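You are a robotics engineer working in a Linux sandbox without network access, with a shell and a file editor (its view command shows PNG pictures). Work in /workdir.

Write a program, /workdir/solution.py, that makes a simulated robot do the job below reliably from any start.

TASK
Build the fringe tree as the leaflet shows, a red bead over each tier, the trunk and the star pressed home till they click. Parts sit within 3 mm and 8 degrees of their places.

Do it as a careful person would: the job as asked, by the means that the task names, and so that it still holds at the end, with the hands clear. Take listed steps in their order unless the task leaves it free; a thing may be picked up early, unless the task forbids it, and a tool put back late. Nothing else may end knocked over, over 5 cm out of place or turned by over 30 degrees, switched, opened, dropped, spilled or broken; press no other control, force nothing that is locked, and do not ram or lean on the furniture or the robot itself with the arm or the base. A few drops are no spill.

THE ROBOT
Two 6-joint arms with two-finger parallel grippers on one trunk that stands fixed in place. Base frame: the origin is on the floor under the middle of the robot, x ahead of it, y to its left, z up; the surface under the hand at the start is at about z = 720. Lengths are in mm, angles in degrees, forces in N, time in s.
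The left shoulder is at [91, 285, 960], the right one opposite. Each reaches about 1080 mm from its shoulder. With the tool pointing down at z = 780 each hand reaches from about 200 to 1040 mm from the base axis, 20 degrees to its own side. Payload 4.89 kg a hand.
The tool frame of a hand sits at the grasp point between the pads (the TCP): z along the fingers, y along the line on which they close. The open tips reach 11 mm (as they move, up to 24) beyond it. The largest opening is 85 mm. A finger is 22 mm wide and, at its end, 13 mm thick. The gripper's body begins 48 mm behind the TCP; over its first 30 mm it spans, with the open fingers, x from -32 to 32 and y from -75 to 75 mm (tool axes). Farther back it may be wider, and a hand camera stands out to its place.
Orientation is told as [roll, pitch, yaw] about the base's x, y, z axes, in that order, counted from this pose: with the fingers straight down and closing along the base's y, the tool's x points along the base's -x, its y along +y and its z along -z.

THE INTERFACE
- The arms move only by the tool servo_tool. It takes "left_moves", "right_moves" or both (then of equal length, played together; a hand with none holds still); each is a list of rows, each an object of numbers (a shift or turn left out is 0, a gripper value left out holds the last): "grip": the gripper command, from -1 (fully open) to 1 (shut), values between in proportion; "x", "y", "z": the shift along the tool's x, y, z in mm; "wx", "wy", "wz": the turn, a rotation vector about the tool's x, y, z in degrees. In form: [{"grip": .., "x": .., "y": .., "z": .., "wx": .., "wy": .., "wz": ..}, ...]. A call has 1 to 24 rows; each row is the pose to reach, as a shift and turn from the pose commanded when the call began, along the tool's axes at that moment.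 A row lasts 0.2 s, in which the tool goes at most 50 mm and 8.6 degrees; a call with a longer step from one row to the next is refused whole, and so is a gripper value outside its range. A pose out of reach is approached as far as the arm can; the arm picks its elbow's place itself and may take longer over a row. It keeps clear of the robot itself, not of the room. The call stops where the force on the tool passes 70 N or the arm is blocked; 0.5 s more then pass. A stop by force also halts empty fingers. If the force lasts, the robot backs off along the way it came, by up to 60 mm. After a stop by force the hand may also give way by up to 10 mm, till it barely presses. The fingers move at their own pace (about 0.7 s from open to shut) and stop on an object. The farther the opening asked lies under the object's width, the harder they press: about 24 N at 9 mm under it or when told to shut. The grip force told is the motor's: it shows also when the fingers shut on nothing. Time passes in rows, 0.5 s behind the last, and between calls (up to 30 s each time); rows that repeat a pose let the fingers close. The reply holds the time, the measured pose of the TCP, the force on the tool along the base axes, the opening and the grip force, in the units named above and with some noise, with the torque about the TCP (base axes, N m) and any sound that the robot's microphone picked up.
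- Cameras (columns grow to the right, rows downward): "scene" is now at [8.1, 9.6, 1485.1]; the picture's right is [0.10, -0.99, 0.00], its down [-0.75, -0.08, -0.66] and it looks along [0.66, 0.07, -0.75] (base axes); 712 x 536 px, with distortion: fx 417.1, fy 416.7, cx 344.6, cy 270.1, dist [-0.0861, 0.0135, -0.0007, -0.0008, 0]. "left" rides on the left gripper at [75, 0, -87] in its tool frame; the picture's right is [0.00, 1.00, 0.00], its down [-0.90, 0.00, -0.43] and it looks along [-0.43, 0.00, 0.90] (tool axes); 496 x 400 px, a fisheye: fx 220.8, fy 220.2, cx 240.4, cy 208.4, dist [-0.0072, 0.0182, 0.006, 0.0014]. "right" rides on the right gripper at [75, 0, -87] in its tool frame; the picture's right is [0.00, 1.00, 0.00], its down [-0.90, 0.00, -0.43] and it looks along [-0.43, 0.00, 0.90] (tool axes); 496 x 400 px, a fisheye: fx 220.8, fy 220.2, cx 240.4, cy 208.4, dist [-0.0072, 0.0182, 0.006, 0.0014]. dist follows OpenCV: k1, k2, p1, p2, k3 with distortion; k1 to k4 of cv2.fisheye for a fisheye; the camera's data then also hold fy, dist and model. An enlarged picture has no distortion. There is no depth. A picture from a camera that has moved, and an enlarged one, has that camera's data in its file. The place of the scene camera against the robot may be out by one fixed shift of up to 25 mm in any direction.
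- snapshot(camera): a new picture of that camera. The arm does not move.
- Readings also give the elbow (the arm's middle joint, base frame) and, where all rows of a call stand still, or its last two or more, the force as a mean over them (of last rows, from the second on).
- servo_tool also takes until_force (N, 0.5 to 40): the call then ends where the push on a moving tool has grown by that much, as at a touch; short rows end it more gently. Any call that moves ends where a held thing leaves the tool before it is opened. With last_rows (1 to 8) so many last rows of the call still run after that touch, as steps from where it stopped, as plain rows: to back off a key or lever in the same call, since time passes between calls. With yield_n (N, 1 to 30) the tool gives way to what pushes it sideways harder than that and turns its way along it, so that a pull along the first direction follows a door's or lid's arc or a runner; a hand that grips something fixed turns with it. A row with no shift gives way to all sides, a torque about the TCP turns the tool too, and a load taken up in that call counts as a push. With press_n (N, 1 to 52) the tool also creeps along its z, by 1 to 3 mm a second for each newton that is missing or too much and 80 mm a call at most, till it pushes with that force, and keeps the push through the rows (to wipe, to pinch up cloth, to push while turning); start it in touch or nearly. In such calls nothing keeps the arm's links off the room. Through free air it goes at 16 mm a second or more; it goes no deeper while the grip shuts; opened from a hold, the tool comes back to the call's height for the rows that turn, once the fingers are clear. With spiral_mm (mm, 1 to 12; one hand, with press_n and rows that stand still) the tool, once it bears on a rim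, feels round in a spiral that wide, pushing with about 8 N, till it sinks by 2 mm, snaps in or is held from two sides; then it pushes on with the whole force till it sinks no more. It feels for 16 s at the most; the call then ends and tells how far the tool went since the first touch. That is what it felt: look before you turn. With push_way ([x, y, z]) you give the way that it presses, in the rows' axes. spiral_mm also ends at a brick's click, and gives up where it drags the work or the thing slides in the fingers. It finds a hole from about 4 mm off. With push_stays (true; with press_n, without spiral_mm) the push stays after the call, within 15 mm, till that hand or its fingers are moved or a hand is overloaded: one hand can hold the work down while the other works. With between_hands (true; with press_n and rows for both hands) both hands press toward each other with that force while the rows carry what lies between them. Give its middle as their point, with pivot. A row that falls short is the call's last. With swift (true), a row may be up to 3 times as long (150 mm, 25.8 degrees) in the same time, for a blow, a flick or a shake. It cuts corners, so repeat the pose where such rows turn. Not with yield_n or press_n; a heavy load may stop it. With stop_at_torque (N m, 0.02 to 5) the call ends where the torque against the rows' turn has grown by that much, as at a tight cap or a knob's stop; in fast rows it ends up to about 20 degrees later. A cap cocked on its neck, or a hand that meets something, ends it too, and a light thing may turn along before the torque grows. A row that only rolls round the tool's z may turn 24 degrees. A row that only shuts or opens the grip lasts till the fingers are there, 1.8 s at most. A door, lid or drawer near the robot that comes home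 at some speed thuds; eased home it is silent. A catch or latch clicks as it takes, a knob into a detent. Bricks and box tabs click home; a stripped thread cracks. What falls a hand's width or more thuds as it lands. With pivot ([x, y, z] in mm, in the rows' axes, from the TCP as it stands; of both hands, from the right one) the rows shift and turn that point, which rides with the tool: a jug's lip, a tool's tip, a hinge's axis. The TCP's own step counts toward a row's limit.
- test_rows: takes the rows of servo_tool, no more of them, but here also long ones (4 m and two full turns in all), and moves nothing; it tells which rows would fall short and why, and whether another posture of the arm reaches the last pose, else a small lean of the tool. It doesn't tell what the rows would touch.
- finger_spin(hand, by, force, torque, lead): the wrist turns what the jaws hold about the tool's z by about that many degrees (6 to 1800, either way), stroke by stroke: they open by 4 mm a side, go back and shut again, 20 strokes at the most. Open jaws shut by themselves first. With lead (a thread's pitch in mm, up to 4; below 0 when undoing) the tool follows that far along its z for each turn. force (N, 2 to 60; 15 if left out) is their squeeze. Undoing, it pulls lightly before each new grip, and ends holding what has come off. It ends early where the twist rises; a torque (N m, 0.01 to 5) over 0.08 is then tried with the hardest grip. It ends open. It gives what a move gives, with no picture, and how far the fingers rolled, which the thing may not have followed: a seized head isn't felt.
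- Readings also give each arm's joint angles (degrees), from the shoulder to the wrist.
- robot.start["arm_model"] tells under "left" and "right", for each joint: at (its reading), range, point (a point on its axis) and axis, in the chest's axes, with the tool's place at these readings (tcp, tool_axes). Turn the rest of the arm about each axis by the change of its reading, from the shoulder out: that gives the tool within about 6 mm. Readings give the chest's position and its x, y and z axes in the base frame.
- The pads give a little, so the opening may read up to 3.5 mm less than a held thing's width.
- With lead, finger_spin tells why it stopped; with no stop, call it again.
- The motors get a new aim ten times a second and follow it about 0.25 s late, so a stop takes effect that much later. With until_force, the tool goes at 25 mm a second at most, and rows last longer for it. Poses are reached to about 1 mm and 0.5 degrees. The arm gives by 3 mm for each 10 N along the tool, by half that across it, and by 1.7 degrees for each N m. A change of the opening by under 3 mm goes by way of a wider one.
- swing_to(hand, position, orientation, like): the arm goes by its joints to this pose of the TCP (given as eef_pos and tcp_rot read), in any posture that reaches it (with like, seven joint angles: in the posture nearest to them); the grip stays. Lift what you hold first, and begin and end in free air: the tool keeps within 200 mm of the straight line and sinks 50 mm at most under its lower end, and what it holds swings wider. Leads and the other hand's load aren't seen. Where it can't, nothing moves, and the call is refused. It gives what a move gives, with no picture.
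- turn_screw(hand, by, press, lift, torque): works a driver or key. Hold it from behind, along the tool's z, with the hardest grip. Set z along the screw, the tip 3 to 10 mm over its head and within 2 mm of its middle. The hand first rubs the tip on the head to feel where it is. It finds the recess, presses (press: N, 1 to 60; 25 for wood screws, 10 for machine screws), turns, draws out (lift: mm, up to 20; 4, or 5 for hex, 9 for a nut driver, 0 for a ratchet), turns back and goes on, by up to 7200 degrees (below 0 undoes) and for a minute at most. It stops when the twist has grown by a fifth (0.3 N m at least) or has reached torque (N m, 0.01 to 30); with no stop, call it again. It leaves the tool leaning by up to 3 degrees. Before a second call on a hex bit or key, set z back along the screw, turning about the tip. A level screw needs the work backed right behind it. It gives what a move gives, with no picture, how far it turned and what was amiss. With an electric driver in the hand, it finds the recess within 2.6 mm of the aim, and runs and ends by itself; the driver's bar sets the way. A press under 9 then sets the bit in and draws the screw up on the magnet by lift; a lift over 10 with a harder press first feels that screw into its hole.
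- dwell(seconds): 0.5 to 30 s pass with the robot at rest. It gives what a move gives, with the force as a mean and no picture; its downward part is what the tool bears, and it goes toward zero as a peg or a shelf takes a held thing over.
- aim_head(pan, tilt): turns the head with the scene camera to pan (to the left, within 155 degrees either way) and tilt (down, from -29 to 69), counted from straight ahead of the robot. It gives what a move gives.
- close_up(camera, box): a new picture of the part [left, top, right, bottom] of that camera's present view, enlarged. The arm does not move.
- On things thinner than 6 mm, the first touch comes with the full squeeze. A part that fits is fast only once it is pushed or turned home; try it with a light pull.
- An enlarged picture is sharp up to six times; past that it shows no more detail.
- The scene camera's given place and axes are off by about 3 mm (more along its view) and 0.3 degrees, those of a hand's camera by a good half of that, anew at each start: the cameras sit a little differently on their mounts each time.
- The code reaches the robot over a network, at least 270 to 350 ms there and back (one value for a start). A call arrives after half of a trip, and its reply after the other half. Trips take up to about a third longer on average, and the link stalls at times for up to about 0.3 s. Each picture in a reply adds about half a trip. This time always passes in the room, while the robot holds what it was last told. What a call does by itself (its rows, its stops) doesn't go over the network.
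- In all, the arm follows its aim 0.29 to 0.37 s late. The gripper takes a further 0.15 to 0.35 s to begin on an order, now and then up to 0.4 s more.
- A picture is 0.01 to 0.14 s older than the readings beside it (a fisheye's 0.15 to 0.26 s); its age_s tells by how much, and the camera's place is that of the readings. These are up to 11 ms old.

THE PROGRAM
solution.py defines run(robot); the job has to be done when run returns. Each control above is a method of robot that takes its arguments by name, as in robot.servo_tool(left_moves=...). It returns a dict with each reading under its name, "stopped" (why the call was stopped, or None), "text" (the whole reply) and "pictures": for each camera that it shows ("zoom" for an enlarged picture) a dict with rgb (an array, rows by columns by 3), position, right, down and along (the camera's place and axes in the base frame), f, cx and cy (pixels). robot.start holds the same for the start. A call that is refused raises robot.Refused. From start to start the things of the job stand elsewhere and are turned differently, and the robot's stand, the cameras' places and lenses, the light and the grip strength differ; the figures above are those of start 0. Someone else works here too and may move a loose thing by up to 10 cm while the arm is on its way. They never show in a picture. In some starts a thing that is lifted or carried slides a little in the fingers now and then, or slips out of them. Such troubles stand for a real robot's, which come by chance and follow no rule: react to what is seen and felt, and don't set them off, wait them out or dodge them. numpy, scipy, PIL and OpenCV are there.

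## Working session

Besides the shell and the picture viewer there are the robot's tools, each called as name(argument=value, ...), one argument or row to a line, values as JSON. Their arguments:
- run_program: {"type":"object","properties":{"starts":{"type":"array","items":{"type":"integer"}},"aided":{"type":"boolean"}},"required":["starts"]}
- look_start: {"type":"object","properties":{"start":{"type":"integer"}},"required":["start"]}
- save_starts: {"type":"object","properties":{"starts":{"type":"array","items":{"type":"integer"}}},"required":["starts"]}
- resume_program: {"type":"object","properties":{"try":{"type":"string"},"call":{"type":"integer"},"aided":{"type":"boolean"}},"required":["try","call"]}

Start 0 reads:
time: 0.0
left_eef_pos: [560.0, 396.3, 1043.7]
left_tcp_rot: [0.0, 0.0, 0.0]
left_ft_force: [0.3, -0.1, 0.2]
left_torque: [0.01, 0.04, -0.02]
left_gripper_width: 85.3
left_finger_force: 0.0
left_joint angles: [-12.8, 0.4, 0.0, 104.3, 104.7, 90.0, -12.8]
left_elbow: [64.7, 416.8, 1383.8]
right_eef_pos: [552.0, -96.9, 1040.9]
right_tcp_rot: [0.0, 0.0, 0.0]
right_ft_force: [-0.4, -0.2, -0.4]
right_torque: [-0.03, 0.01, 0.0]
right_gripper_width: 85.3
right_finger_force: 0.0
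right_joint angles: [20.1, 12.5, 0.0, 91.0, 103.6, 90.0, 20.1]
right_elbow: [144.8, -382.2, 1378.1]
chest position: [0.1, 0.3, 960.1]
chest axes: [[1.0, 0.0, 0.0], [0.0, 1.0, 0.0], [0.0, 0.0, 1.0]]
head pan, tilt: [5.8, 48.7]
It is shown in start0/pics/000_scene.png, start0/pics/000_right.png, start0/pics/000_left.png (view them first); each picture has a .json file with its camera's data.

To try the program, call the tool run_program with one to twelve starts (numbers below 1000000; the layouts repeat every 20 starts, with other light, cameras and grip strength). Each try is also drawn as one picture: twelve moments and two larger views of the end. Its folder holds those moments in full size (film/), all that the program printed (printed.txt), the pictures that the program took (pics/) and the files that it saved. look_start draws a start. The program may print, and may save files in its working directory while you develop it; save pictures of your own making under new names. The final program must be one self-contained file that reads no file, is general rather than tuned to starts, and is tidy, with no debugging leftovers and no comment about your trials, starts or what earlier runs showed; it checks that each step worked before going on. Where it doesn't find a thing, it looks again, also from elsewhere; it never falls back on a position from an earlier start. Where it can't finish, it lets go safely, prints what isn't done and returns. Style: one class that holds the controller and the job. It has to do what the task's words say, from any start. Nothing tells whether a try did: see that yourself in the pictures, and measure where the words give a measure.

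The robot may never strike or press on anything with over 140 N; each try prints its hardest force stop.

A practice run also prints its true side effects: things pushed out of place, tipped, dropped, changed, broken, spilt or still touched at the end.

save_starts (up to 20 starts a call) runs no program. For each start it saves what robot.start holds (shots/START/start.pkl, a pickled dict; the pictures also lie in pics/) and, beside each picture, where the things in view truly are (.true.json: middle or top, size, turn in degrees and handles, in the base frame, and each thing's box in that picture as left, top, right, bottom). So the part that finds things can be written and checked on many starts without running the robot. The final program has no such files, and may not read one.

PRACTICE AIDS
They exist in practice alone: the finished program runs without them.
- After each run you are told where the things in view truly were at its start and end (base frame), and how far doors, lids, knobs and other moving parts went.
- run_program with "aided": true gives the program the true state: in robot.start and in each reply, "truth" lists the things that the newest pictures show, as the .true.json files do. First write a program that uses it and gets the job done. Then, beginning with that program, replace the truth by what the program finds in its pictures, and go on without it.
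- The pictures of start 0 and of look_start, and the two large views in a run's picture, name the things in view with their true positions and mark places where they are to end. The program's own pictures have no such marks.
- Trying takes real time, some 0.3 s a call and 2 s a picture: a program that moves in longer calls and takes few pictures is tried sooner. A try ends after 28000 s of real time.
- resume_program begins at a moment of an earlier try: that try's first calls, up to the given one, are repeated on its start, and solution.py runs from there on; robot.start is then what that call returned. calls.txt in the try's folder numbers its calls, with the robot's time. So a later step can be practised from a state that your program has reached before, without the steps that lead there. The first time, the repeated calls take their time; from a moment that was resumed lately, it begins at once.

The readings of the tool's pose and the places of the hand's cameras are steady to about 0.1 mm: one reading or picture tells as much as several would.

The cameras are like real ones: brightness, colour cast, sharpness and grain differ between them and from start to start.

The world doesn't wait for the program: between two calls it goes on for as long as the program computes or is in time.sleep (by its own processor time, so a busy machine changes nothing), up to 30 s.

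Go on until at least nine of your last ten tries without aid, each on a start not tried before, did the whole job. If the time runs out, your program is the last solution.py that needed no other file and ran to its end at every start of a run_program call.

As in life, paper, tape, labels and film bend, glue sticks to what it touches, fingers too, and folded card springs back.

```bash
cd /workdir; ls -laR . | head -50; cat start0/pics/*.json; nproc; free -g
```

```text
.:
total 16
drwxr-xr-x  4 agent agent 4096 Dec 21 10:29 .
drwxr-xr-x 22 root  root  4096 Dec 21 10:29 ..
drwxr-xr-x  2 agent agent 4096 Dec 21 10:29 pics
drwxr-xr-x  3 agent agent 4096 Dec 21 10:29 start0

./pics:
total 8
drwxr-xr-x 2 agent agent 4096 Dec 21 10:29 .
drwxr-xr-x 4 agent agent 4096 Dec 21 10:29 ..

./start0:
total 12
drwxr-xr-x 3 agent agent 4096 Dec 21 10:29 .
drwxr-xr-x 4 agent agent 4096 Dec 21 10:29 ..
drwxr-xr-x 2 agent agent 4096 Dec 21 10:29 pics

./start0/pics:
total 1024
drwxr-xr-x 2 agent agent   4096 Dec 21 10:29 .
drwxr-xr-x 3 agent agent   4096 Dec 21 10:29 ..
-rw-r--r-- 1 agent agent    270 Jan  1  1970 000_left.json
-rw-r--r-- 1 agent agent 274078 Jan  1  1970 000_left.png
-rw-r--r-- 1 agent agent    269 Jan  1  1970 000_right.json
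-rw-r--r-- 1 agent agent 257686 Jan  1  1970 000_right.png
-rw-r--r-- 1 agent agent    271 Jan  1  1970 000_scene.json
-rw-r--r-- 1 agent agent 492477 Jan  1  1970 000_scene.png
{"position": [484.1, 396.7, 1131.1], "right": [-0.0002, 1.0, -0.0002], "down": [0.9027, 0.0002, 0.4302], "along": [0.4302, -0.0001, -0.9027], "f": 220.8, "cx": 240.4, "cy": 208.4, "fy": 220.2, "dist": [-0.0072, 0.0182, 0.006, 0.0014], "model": "fisheye", "age_s": 0.204}{"position": [477.4, -96.4, 1129.2], "right": [-0.0004, 1.0, -0.0004], "down": [0.9024, 0.0005, 0.4307], "along": [0.4307, -0.0002, -0.9024], "f": 220.8, "cx": 240.4, "cy": 208.4, "fy": 220.2, "dist": [-0.0072, 0.0182, 0.006, 0.0014], "model": "fisheye", "age_s": 0.21}{"position": [8.1, 9.6, 1485.1], "right": [0.1016, -0.9948, 0.0], "down": [-0.7478, -0.0764, -0.6595], "along": [0.6561, 0.067, -0.7517], "f": 417.1, "cx": 344.6, "cy": 270.1, "fy": 416.7, "dist": [-0.0861, 0.0135, -0.0007, -0.0008, 0], "model": "radial", "age_s": 0.031}2
               total        used        free      shared  buff/cache   available
Mem:               3           0           3           0           0           3
Swap:              0           0           0
```

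View /workdir/start0/pics/000_scene.png

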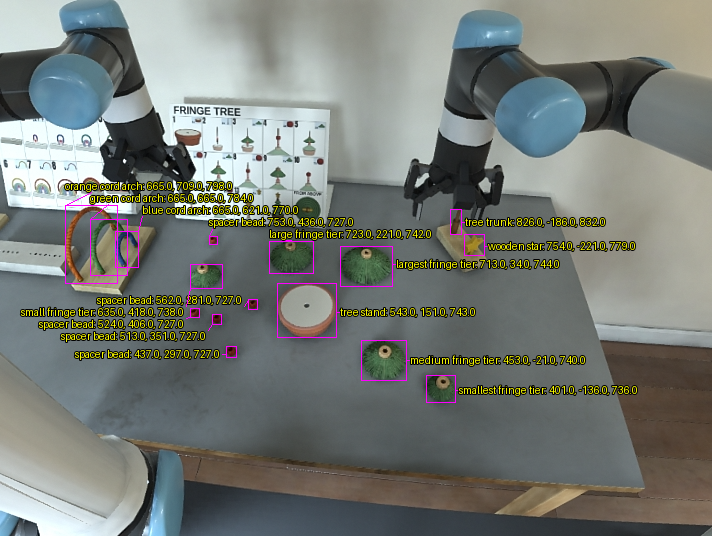

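View /workdir/start0/pics/000_right.png

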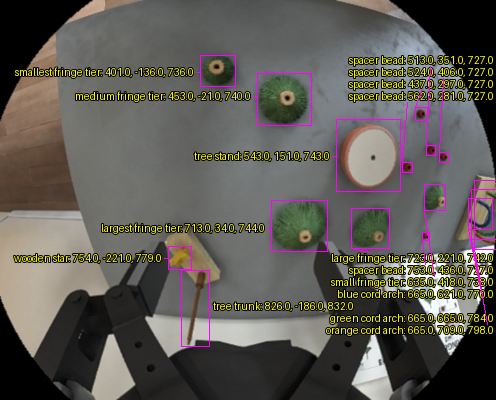

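View /workdir/start0/pics/000_left.png

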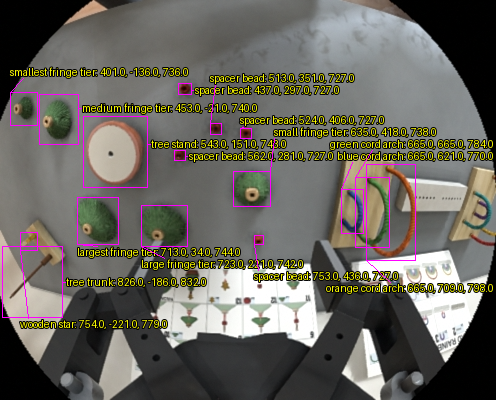

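save_starts(
  starts=[0,1,2,3,4,5,6,7,8,9,10,11,12,13,14,15,16,17,18,19],
)

```text
shots/0: start.pkl, pics/000_scene.true.json, pics/000_right.true.json, pics/000_left.true.json
shots/1: start.pkl, pics/000_scene.true.json, pics/000_right.true.json, pics/000_left.true.json
shots/2: start.pkl, pics/000_scene.true.json, pics/000_right.true.json, pics/000_left.true.json
shots/3: start.pkl, pics/000_scene.true.json, pics/000_right.true.json, pics/000_left.true.json
shots/4: start.pkl, pics/000_scene.true.json, pics/000_right.true.json, pics/000_left.true.json
shots/5: start.pkl, pics/000_scene.true.json, pics/000_right.true.json, pics/000_left.true.json
shots/6: start.pkl, pics/000_scene.true.json, pics/000_right.true.json, pics/000_left.true.json
shots/7: start.pkl, pics/000_scene.true.json, pics/000_right.true.json, pics/000_left.true.json
shots/8: start.pkl, pics/000_scene.true.json, pics/000_right.true.json, pics/000_left.true.json
shots/9: start.pkl, pics/000_scene.true.json, pics/000_right.true.json, pics/000_left.true.json
shots/10: start.pkl, pics/000_scene.true.json, pics/000_right.true.json, pics/000_left.true.json
shots/11: start.pkl, pics/000_scene.true.json, pics/000_right.true.json, pics/000_left.true.json
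shots/12: start.pkl, pics/000_scene.true.json, pics/000_right.true.json, pics/000_left.true.json
shots/13: start.pkl, pics/000_scene.true.json, pics/000_right.true.json, pics/000_left.true.json
shots/14: start.pkl, pics/000_scene.true.json, pics/000_right.true.json, pics/000_left.true.json
shots/15: start.pkl, pics/000_scene.true.json, pics/000_right.true.json, pics/000_left.true.json
shots/16: start.pkl, pics/000_scene.true.json, pics/000_right.true.json, pics/000_left.true.json
shots/17: start.pkl, pics/000_scene.true.json, pics/000_right.true.json, pics/000_left.true.json
shots/18: start.pkl, pics/000_scene.true.json, pics/000_right.true.json, pics/000_left.true.json
shots/19: start.pkl, pics/000_scene.true.json, pics/000_right.true.json, pics/000_left.true.json
```

```bash
cd /workdir; cat > solution.py <<'E'
def run(robot):
    print(robot.start.keys())
    print(robot.start['text'])
    print(robot.start.get('truth'))
    print(robot.start['arm_model'])
    print(dir(robot))
    r=robot.close_up(camera='scene',box=[160,95,340,230])
    print(r['text']); print({k:v for k,v in r['pictures']['zoom'].items() if k!='rgb'}, r['pictures']['zoom']['rgb'].shape)
    robot.close_up(camera='scene',box=[165,100,255,170])
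    robot.close_up(camera='scene',box=[245,100,335,170])
    robot.close_up(camera='scene',box=[165,150,255,220])
    robot.close_up(camera='scene',box=[245,155,335,225])
    robot.close_up(camera='scene',box=[410,190,510,275])
    robot.close_up(camera='scene',box=[260,230,400,345])
    robot.close_up(camera='scene',box=[170,250,280,365])
    robot.close_up(camera='left',box=[150,280,330,380])
    robot.close_up(camera='right',box=[140,230,260,350])
E
```

```text
(no output)
```

run_program(
  starts=[0],
  aided=true,
)

```text
start 0: the program ran to its end; ended at 5 s after 10 calls; force stops 0; side effects: none; picture: runs/002_start0/film.png
truly, at the start (base frame, mm): tree stand middle [543.0, 151.0, 743.0], turned 165.0 degrees; largest fringe tier middle [713.0, 34.0, 744.0], turned 86.0 degrees; spacer bead middle [562.0, 281.0, 727.0], turned -162.0 degrees; large fringe tier middle [723.0, 221.0, 742.0], turned 47.0 degrees; spacer bead middle [437.0, 297.0, 727.0], turned 3.0 degrees; medium fringe tier middle [453.0, -21.0, 740.0], turned -76.0 degrees; spacer bead middle [753.0, 436.0, 727.0], turned -37.0 degrees; small fringe tier middle [635.0, 418.0, 738.0], turned 132.0 degrees; spacer bead middle [524.0, 406.0, 727.0], turned 92.0 degrees; smallest fringe tier middle [401.0, -136.0, 736.0], turned -179.0 degrees; spacer bead middle [513.0, 351.0, 727.0], turned 69.0 degrees; tree trunk middle [826.0, -186.0, 832.0], turned -64.0 degrees; wooden star middle [754.0, -221.0, 779.0], turned -64.0 degrees; blue cord arch middle [665.0, 621.0, 770.0], turned 0.0 degrees; green cord arch middle [665.0, 665.0, 784.0], turned 0.0 degrees; orange cord arch middle [665.0, 709.0, 798.0], turned 0.0 degrees
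truly, at the end (base frame, mm): tree stand middle [543.0, 151.0, 743.0], turned 165.0 degrees; largest fringe tier middle [713.0, 34.0, 744.0], turned 86.0 degrees; spacer bead middle [562.0, 281.0, 727.0], turned -162.0 degrees; large fringe tier middle [723.0, 221.0, 742.0], turned 47.0 degrees; spacer bead middle [437.0, 297.0, 727.0], turned 3.0 degrees; medium fringe tier middle [453.0, -21.0, 740.0], turned -76.0 degrees; spacer bead middle [753.0, 436.0, 727.0], turned -37.0 degrees; small fringe tier middle [635.0, 418.0, 738.0], turned 132.0 degrees; spacer bead middle [524.0, 406.0, 727.0], turned 92.0 degrees; smallest fringe tier middle [401.0, -136.0, 736.0], turned -179.0 degrees; spacer bead middle [513.0, 351.0, 727.0], turned 69.0 degrees; tree trunk middle [826.0, -186.0, 832.0], turned -64.0 degrees; wooden star middle [754.0, -221.0, 779.0], turned -64.0 degrees; blue cord arch middle [665.0, 621.0, 770.0], turned 0.0 degrees; green cord arch middle [665.0, 665.0, 784.0], turned 0.0 degrees; orange cord arch middle [665.0, 709.0, 798.0], turned 0.0 degrees
: [83.0, 12.0, 86.0], 'yaw': 0.0, 'tilt': 0, 'foot_top_z': [727.0, 813.0]}, {'name': 'green cord arch', 'centre': [665.0, 665.0, 784.0], 'size': [137.0, 12.0, 114.0], 'yaw': 0.0, 'tilt': 0, 'foot_top_z': [727.0, 841.0]}, {'name': 'orange cord arch', 'centre': [665.0, 709.0, 798.0], 'size': [193.0, 12.0, 142.0], 'yaw': 0.0, 'tilt': 0, 'foot_top_z': [727.0, 869.0]}]
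{'left': {'at': [-12.83, 0.39, 0.0, 104.27, 104.66, 90.0, -12.83], 'range': [[-170.0, 170.0], [-95.0, 112.0], [0.0, 0.0], [2.0, 164.0], [-66.0, 273.0], [-170.0, 170.0], [-175.0, 175.0]], 'point': [[60.0, 420.0, 0.0], [90.7, 285.4, 0.0], [90.7, 285.4, 0.0], [64.4, 413.8, 425.0], [434.2, 498.1, 325.8], [462.4, 374.2, 325.8], [559.9, 396.4, 225.8]], 'axis': [[0.0, 0.0, -1.0], [-0.2221, 0.975, 0.0], [0.0, 0.0, 0.0], [-0.2221, 0.975, 0.0], [0.2221, -0.975, 0.0], [0.975, 0.2221, -0.0001], [0.0001, 0.0001, 1.0]], 'slides': [False, False, False, False, False, False, False], 'tcp': [559.9, 396.4, 83.7], 'tool_axes': [[-1.0, 0.0, 0.0001], [0.0, 1.0, -0.0001], [-0.0001, -0.0001, -1.0]]}, 'right': {'at': [20.14, 12.52, 0.0, 91.05, 103.59, 90.01, 20.13], 'range': [[-170.0, 170.0], [-95.0, 112.0], [0.0, 0.0], [2.0, 164.0], [-66.0, 273.0], [-170.0, 170.0], [-175.0, 175.0]], 'point': [[60.0, -420.0, 0.0], [12.5, -290.4, 0.0], [12.5, -290.4, 0.0], [144.1, -381.7, 414.9], [501.9, -250.5, 322.9], [458.2, -131.3, 322.9], [552.1, -96.9, 222.9]], 'axis': [[0.0, 0.0, 1.0], [-0.3443, 0.9389, 0.0], [0.0, 0.0, 0.0], [-0.3443, 0.9389, 0.0], [0.3443, -0.9389, 0.0], [-0.9389, -0.3443, -0.0003], [0.0003, 0.0, -1.0]], 'slides': [False, False, False, False, False, False, False], 'tcp': [552.1, -96.9, 80.9], 'tool_axes': [[-1.0, -0.0001, -0.0003], [-0.0001, 1.0, 0.0], [0.0003, 0.0, -1.0]]}}
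['Refused', '__class__', '__delattr__', '__dict__', '__dir__', '__doc__', '__eq__', '__firstlineno__', '__format__', '__ge__', '__getattr__', '__getattribute__', '__getstate__', '__gt__', '__hash__', '__init__', '__init_subclass__', '__le__', '__lt__', '__module__', '__ne__', '__new__', '__reduce__', '__reduce_ex__', '__repr__', '__setattr__', '__sizeof__', '__static_attributes__', '__str__', '__subclasshook__', '__weakref__', '_answer', '_n', 'start']
3.83 times; it has an f, cx and cy of its own
{'position': array([   8.1,    9.6, 1485.1]), 'right': array([ 0.1016, -0.9948,  0.    ]), 'down': array([-0.7478, -0.0764, -0.6595]), 'along': array([ 0.6561,  0.067 , -0.7517]), 'f': 1599.0, 'cx': 729.5, 'cy': 692.6, 'age_s': 0.045} (539, 712, 3)
```

```bash
cd /workdir; ls -R runs | head -60; cat runs/002_start0/printed.txt | cut -c1-4000; cat runs/002_start0/calls.txt; cat shots/0/pics/000_scene.true.json
```

```text
runs:
002_start0

runs/002_start0:
calls.txt
film
film.png
pics
printed.txt
solution.py

runs/002_start0/film:
00_0s.png
01_0s.png
02_0s.png
03_0s.png
04_0s.png
05_0s.png
06_5s.png
07_5s.png
08_5s.png
09_5s.png
10_5s.png
11_5s.png

runs/002_start0/pics:
000_left.json
000_left.png
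000_right.json
000_right.png
000_scene.json
000_scene.png
001_zoom.json
001_zoom.png
002_zoom.json
002_zoom.png
003_zoom.json
003_zoom.png
004_zoom.json
004_zoom.png
005_zoom.json
005_zoom.png
006_zoom.json
006_zoom.png
007_zoom.json
007_zoom.png
008_zoom.json
008_zoom.png
009_zoom.json
009_zoom.png
010_zoom.json
010_zoom.png
dict_keys(['stopped', 'text', 'time', 'left_eef_pos', 'left_tcp_rot', 'left_ft_force', 'left_torque', 'left_gripper_width', 'left_finger_force', 'left_joint angles', 'left_elbow', 'right_eef_pos', 'right_tcp_rot', 'right_ft_force', 'right_torque', 'right_gripper_width', 'right_finger_force', 'right_joint angles', 'right_elbow', 'chest position', 'chest axes', 'head pan, tilt', 'truth', 'pictures', 'arm_model'])
time: 0.0
left_eef_pos: [560.0, 396.3, 1043.7]
left_tcp_rot: [0.0, 0.0, 0.0]
left_ft_force: [0.3, -0.1, 0.2]
left_torque: [0.01, 0.04, -0.02]
left_gripper_width: 85.3
left_finger_force: 0.0
left_joint angles: [-12.8, 0.4, 0.0, 104.3, 104.7, 90.0, -12.8]
left_elbow: [64.7, 416.8, 1383.8]
right_eef_pos: [552.0, -96.9, 1040.9]
right_tcp_rot: [0.0, 0.0, 0.0]
right_ft_force: [-0.4, -0.2, -0.4]
right_torque: [-0.03, 0.01, 0.0]
right_gripper_width: 85.3
right_finger_force: 0.0
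right_joint angles: [20.1, 12.5, 0.0, 91.0, 103.6, 90.0, 20.1]
right_elbow: [144.8, -382.2, 1378.1]
chest position: [0.1, 0.3, 960.1]
chest axes: [[1.0, 0.0, 0.0], [0.0, 1.0, 0.0], [0.0, 0.0, 1.0]]
head pan, tilt: [5.8, 48.7]
[{'name': 'tree stand', 'centre': [543.0, 151.0, 743.0], 'size': [125.0, 125.0, 46.0], 'yaw': 165.0, 'tilt': 0, 'foot_top_z': [720.0, 766.0]}, {'name': 'largest fringe tier', 'centre': [713.0, 34.0, 744.0], 'size': [134.0, 134.0, 48.0], 'yaw': 86.0, 'tilt': 0, 'foot_top_z': [720.0, 768.0]}, {'name': 'spacer bead', 'centre': [562.0, 281.0, 727.0], 'size': [21.0, 21.0, 15.0], 'yaw': -162.0, 'tilt': 0, 'foot_top_z': [720.0, 735.0]}, {'name': 'large fringe tier', 'centre': [723.0, 221.0, 742.0], 'size': [116.0, 116.0, 44.0], 'yaw': 47.0, 'tilt': 0, 'foot_top_z': [720.0, 764.0]}, {'name': 'spacer bead', 'centre': [437.0, 297.0, 727.0], 'size': [21.0, 21.0, 15.0], 'yaw': 3.0, 'tilt': 0, 'foot_top_z': [720.0, 735.0]}, {'name': 'medium fringe tier', 'centre': [453.0, -21.0, 740.0], 'size': [98.0, 98.0, 40.0], 'yaw': -76.0, 'tilt': 0, 'foot_top_z': [720.0, 760.0]}, {'name': 'spacer bead', 'centre': [753.0, 436.0, 727.0], 'size': [21.0, 21.0, 15.0], 'yaw': -37.0, 'tilt': 0, 'foot_top_z': [720.0, 735.0]}, {'name': 'small fringe tier', 'centre': [635.0, 418.0, 738.0], 'size': [79.0, 79.0, 36.0], 'yaw': 132.0, 'tilt': 0, 'foot_top_z': [720.0, 756.0]}, {'name': 'spacer bead', 'centre': [524.0, 406.0, 727.0], 'size': [21.0, 21.0, 15.0], 'yaw': 92.0, 'tilt': 0, 'foot_top_z': [720.0, 735.0]}, {'name': 'smallest fringe tier', 'centre': [401.0, -136.0, 736.0], 'size': [61.0, 61.0, 33.0], 'yaw': -179.0, 'tilt': 0, 'foot_top_z': [720.0, 753.0]}, {'name': 'spacer bead', 'centre': [513.0, 351.0, 727.0], 'size': [21.0, 21.0, 15.0], 'yaw': 69.0, 'tilt': 0, 'foot_top_z': [720.0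, 735.0]}, {'name': 'tree trunk', 'centre': [826.0, -186.0, 832.0], 'size': [18.0, 18.0, 212.0], 'yaw': -64.0, 'tilt': 0, 'foot_top_z': [726.0, 938.0]}, {'name': 'wooden star', 'centre': [754.0, -221.0, 779.0], 'size': [53.0, 16.0, 59.0], 'yaw': -64.0, 'tilt': 0, 'foot_top_z': [750.0, 809.0]}, {'name': 'blue cord arch', 'centre': [665.0, 621.0, 770.0], 'size': [83.0, 12.0, 86.0], 'yaw': 0.0, 'tilt': 0, 'foot_top_z': [727.0, 813.0]}, {'name': 'green cord arch', 'centre': [665.0, 665.0, 784.0], 'size': [137.0, 12.0, 114.0], 'yaw': 0.0, 'tilt': 0, 'foot_top_z': [727.0, 841.0]}, {'name': 'orange cord arch', 'centre': [665.0, 709.0, 798.0], 'size': [193.0, 12.0, 142.0], 'yaw': 0.0, 'tilt': 0, 'foot_top_z': [727.0, 869.0]}]
{'left': {'at': [-12.83, 0.39, 0.0, 104.27, 104.66, 90.0, -12.83], 'range': [[-170.0, 170.0], [-95.0, 112.0], [0.0, 0.0], [2.0, 164.0], [-66.0, 273.0], [-170.0, 170.0], [-175.0, 175.0]], 'point': [[60.0, 420.0, 0.0], [90.7, 285.4, 0.0], [90.7, 285.4, 0.0], [64.4, 413.8, 425.0], [434.2, 498.1, 325.8], [462.4, 374.2, 325.8], [559.9, 396.4, 225.8]], 'axis': [[0.0, 0.0, -1.0], [-0.2221, 0.975, 0.0], [0.0, 0.0, 0.0], [-0.2221, 0.975, 0.0], [0.2221, -0.975, 0.0], [0.975, 0.2221, -0.0001], [0.0001, 0.0001, 1.0]], 'slides': [False, False, False, False, False, False, False], 'tcp': [559.9, 396.4, 83.7], 'tool_axes': [[-1.0, 0.0, 0.0001], [0.0, 1.0, -0.0001], [-0.0001, -0.0001, -1.0]]}, 'right': {'at': [20.14, 12.52, 0.0, 91.05, 103.59, 90.01, 20.13], 'range': [[-170.0, 170.0], [-95.0, 112.0], [0.0, 0.0], [2.0, 164.0], [-66.0, 273.0], [-170.0, 170.0], [-175.0, 175.0]], 'point': [[60.0, -420.0, 0.0], [12.5, -290.4, 0.0], [12.5, -290.4, 0.0], [144.1, -381.7, 414.9], [501.9, -250.5, 322.9], [458.2, -131.3, 322.9], [552.1, -96.9, 222.9]], 'axis': [[0.0, 0.0, 1.0], [-0.3443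, 0.9389, 0.0], [0.0, 0.0, 0.0], [-0.3443, 0.9389, 0.0], [0.3443, -0.9389, 0.0], [-0.9389, -0.3443, -0.0003], [0.0003, 0.0, -1.0]], 'slides': [False, False, False, False, False, False, False], 'tcp': [552.1, -96.9, 80.9], 'tool_axes': [[-1.0, -0.0001, -0.0003], [-0.0001, 1.0, 0.0], [0.0003, 0.0, -1.0]]}}
['Refused', '__class__', '__delattr__', '__dict__', '__dir__', '__doc__', '__eq__', '__firstlineno__', '__format__', '__ge__', '__getattr__', '__getattribute__', '__getstate__', '__gt__', '__hash__', '__init__', '__init_subclass__', '__le__', '__lt__', '__module__', '__ne__', '__new__', '__reduce__', '__reduce_ex__', '__repr__', '__setattr__', '__sizeof__', '__static_attributes__', '__str__', '__subclasshook__', '__weakref__', '_answer', '_n', 'start']
3.83 times; it has an f, cx and cy of its own
{'position': array([   8.1,    9.6, 1485.1]), 'right': array([ 0.1016, -0.9948,  0.    ]), 'down': array([-0.7478, -0.0764, -0.6595]), 'along': array([ 0.6561,  0.067 , -0.7517]), 'f': 1599.0, 'cx': 729.5, 'cy': 692.6, 'age_s': 0.045} (539, 712, 3)
1 0.2 s close_up
2 0.6 s close_up
3 1.1 s close_up
4 1.6 s close_up
5 2.0 s close_up
6 2.5 s close_up
7 3.0 s close_up
8 3.4 s close_up
9 3.9 s close_up
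10 4.3 s close_up
{"time_s": 0.0, "things": [{"name": "tree stand", "centre": [543.0, 151.0, 743.0], "size": [125.0, 125.0, 46.0], "yaw": 165.0, "tilt": 0, "foot_top_z": [720.0, 766.0], "box": [277, 283, 336, 337]}, {"name": "largest fringe tier", "centre": [713.0, 34.0, 744.0], "size": [134.0, 134.0, 48.0], "yaw": 86.0, "tilt": 0, "foot_top_z": [720.0, 768.0], "box": [340, 246, 392, 286]}, {"name": "spacer bead", "centre": [562.0, 281.0, 727.0], "size": [21.0, 21.0, 15.0], "yaw": -162.0, "tilt": 0, "foot_top_z": [720.0, 735.0], "box": [248, 299, 257, 309]}, {"name": "large fringe tier", "centre": [723.0, 221.0, 742.0], "size": [116.0, 116.0, 44.0], "yaw": 47.0, "tilt": 0, "foot_top_z": [720.0, 764.0], "box": [269, 241, 313, 273]}, {"name": "spacer bead", "centre": [437.0, 297.0, 727.0], "size": [21.0, 21.0, 15.0], "yaw": 3.0, "tilt": 0, "foot_top_z": [720.0, 735.0], "box": [226, 346, 236, 357]}, {"name": "medium fringe tier", "centre": [453.0, -21.0, 740.0], "size": [98.0, 98.0, 40.0], "yaw": -76.0, "tilt": 0, "foot_top_z": [720.0, 760.0], "box": [361, 340, 406, 380]}, {"name": "spacer bead", "centre": [753.0, 436.0, 727.0], "size": [21.0, 21.0, 15.0], "yaw": -37.0, "tilt": 0, "foot_top_z": [720.0, 735.0], "box": [209, 236, 217, 244]}, {"name": "small fringe tier", "centre": [635.0, 418.0, 738.0], "size": [79.0, 79.0, 36.0], "yaw": 132.0, "tilt": 0, "foot_top_z": [720.0, 756.0], "box": [190, 264, 222, 288]}, {"name": "spacer bead", "centre": [524.0, 406.0, 727.0], "size": [21.0, 21.0, 15.0], "yaw": 92.0, "tilt": 0, "foot_top_z": [720.0, 735.0], "box": [190, 308, 199, 317]}, {"name": "smallest fringe tier", "centre": [401.0, -136.0, 736.0], "size": [61.0, 61.0, 33.0], "yaw": -179.0, "tilt": 0, "foot_top_z": [720.0, 753.0], "box": [426, 375, 455, 402]}, {"name": "spacer bead",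 "centre": [513.0, 351.0, 727.0], "size": [21.0, 21.0, 15.0], "yaw": 69.0, "tilt": 0, "foot_top_z": [720.0, 735.0], "box": [212, 314, 221, 324]}, {"name": "tree trunk", "centre": [826.0, -186.0, 832.0], "size": [18.0, 18.0, 212.0], "yaw": -64.0, "tilt": 0, "foot_top_z": [726.0, 938.0], "box": [450, 209, 461, 234]}, {"name": "wooden star", "centre": [754.0, -221.0, 779.0], "size": [53.0, 16.0, 59.0], "yaw": -64.0, "tilt": 0, "foot_top_z": [750.0, 809.0], "box": [464, 234, 484, 255]}, {"name": "blue cord arch", "centre": [665.0, 621.0, 770.0], "size": [83.0, 12.0, 86.0], "yaw": 0.0, "tilt": 0, "foot_top_z": [727.0, 813.0], "box": [115, 231, 138, 267]}, {"name": "green cord arch", "centre": [665.0, 665.0, 784.0], "size": [137.0, 12.0, 114.0], "yaw": 0.0, "tilt": 0, "foot_top_z": [727.0, 841.0], "box": [90, 219, 127, 275]}, {"name": "orange cord arch", "centre": [665.0, 709.0, 798.0], "size": [193.0, 12.0, 142.0], "yaw": 0.0, "tilt": 0, "foot_top_z": [727.0, 869.0], "box": [65, 205, 117, 283]}]}
```

View /workdir/runs/002_start0/pics/001_zoom.png

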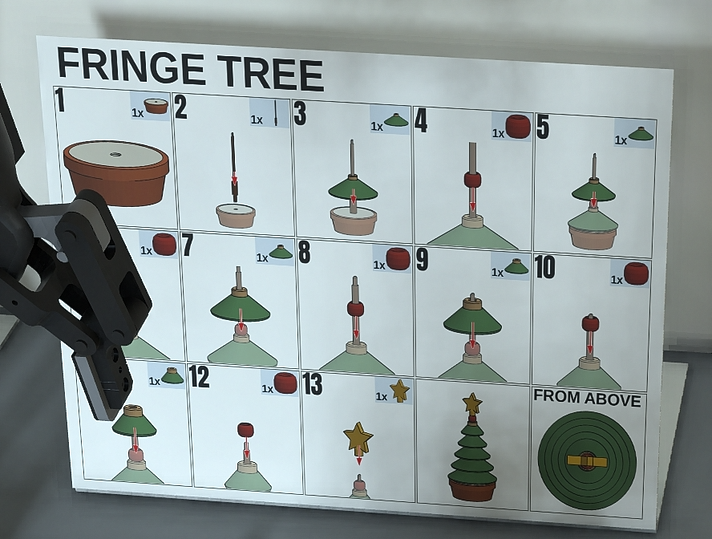

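```bash
cd /workdir; cat > mont.py <<'E'
import sys
from PIL import Image
def mont(files,out,cols=2,w=None):
    ims=[Image.open(f).convert('RGB') for f in files]
    if w: ims=[i.resize((w,int(i.height*w/i.width)),Image.LANCZOS) for i in ims]
    W=max(i.width for i in ims);H=max(i.height for i in ims)
    rows=(len(ims)+cols-1)//cols
    m=Image.new('RGB',(W*cols,H*rows))
    for k,i in enumerate(ims): m.paste(i,((k%cols)*W,(k//cols)*H))
    m.save(out)
if __name__=='__main__':
    mont(sys.argv[4:],sys.argv[1],int(sys.argv[2]),int(sys.argv[3]) or None)
E
P=runs/002_start0/pics; python mont.py /tmp/a.png 2 0 $P/00[2-5]_zoom.png; python mont.py /tmp/b.png 2 0 $P/00[6-8]_zoom.png $P/010_zoom.png
```

```text
(no output)
```

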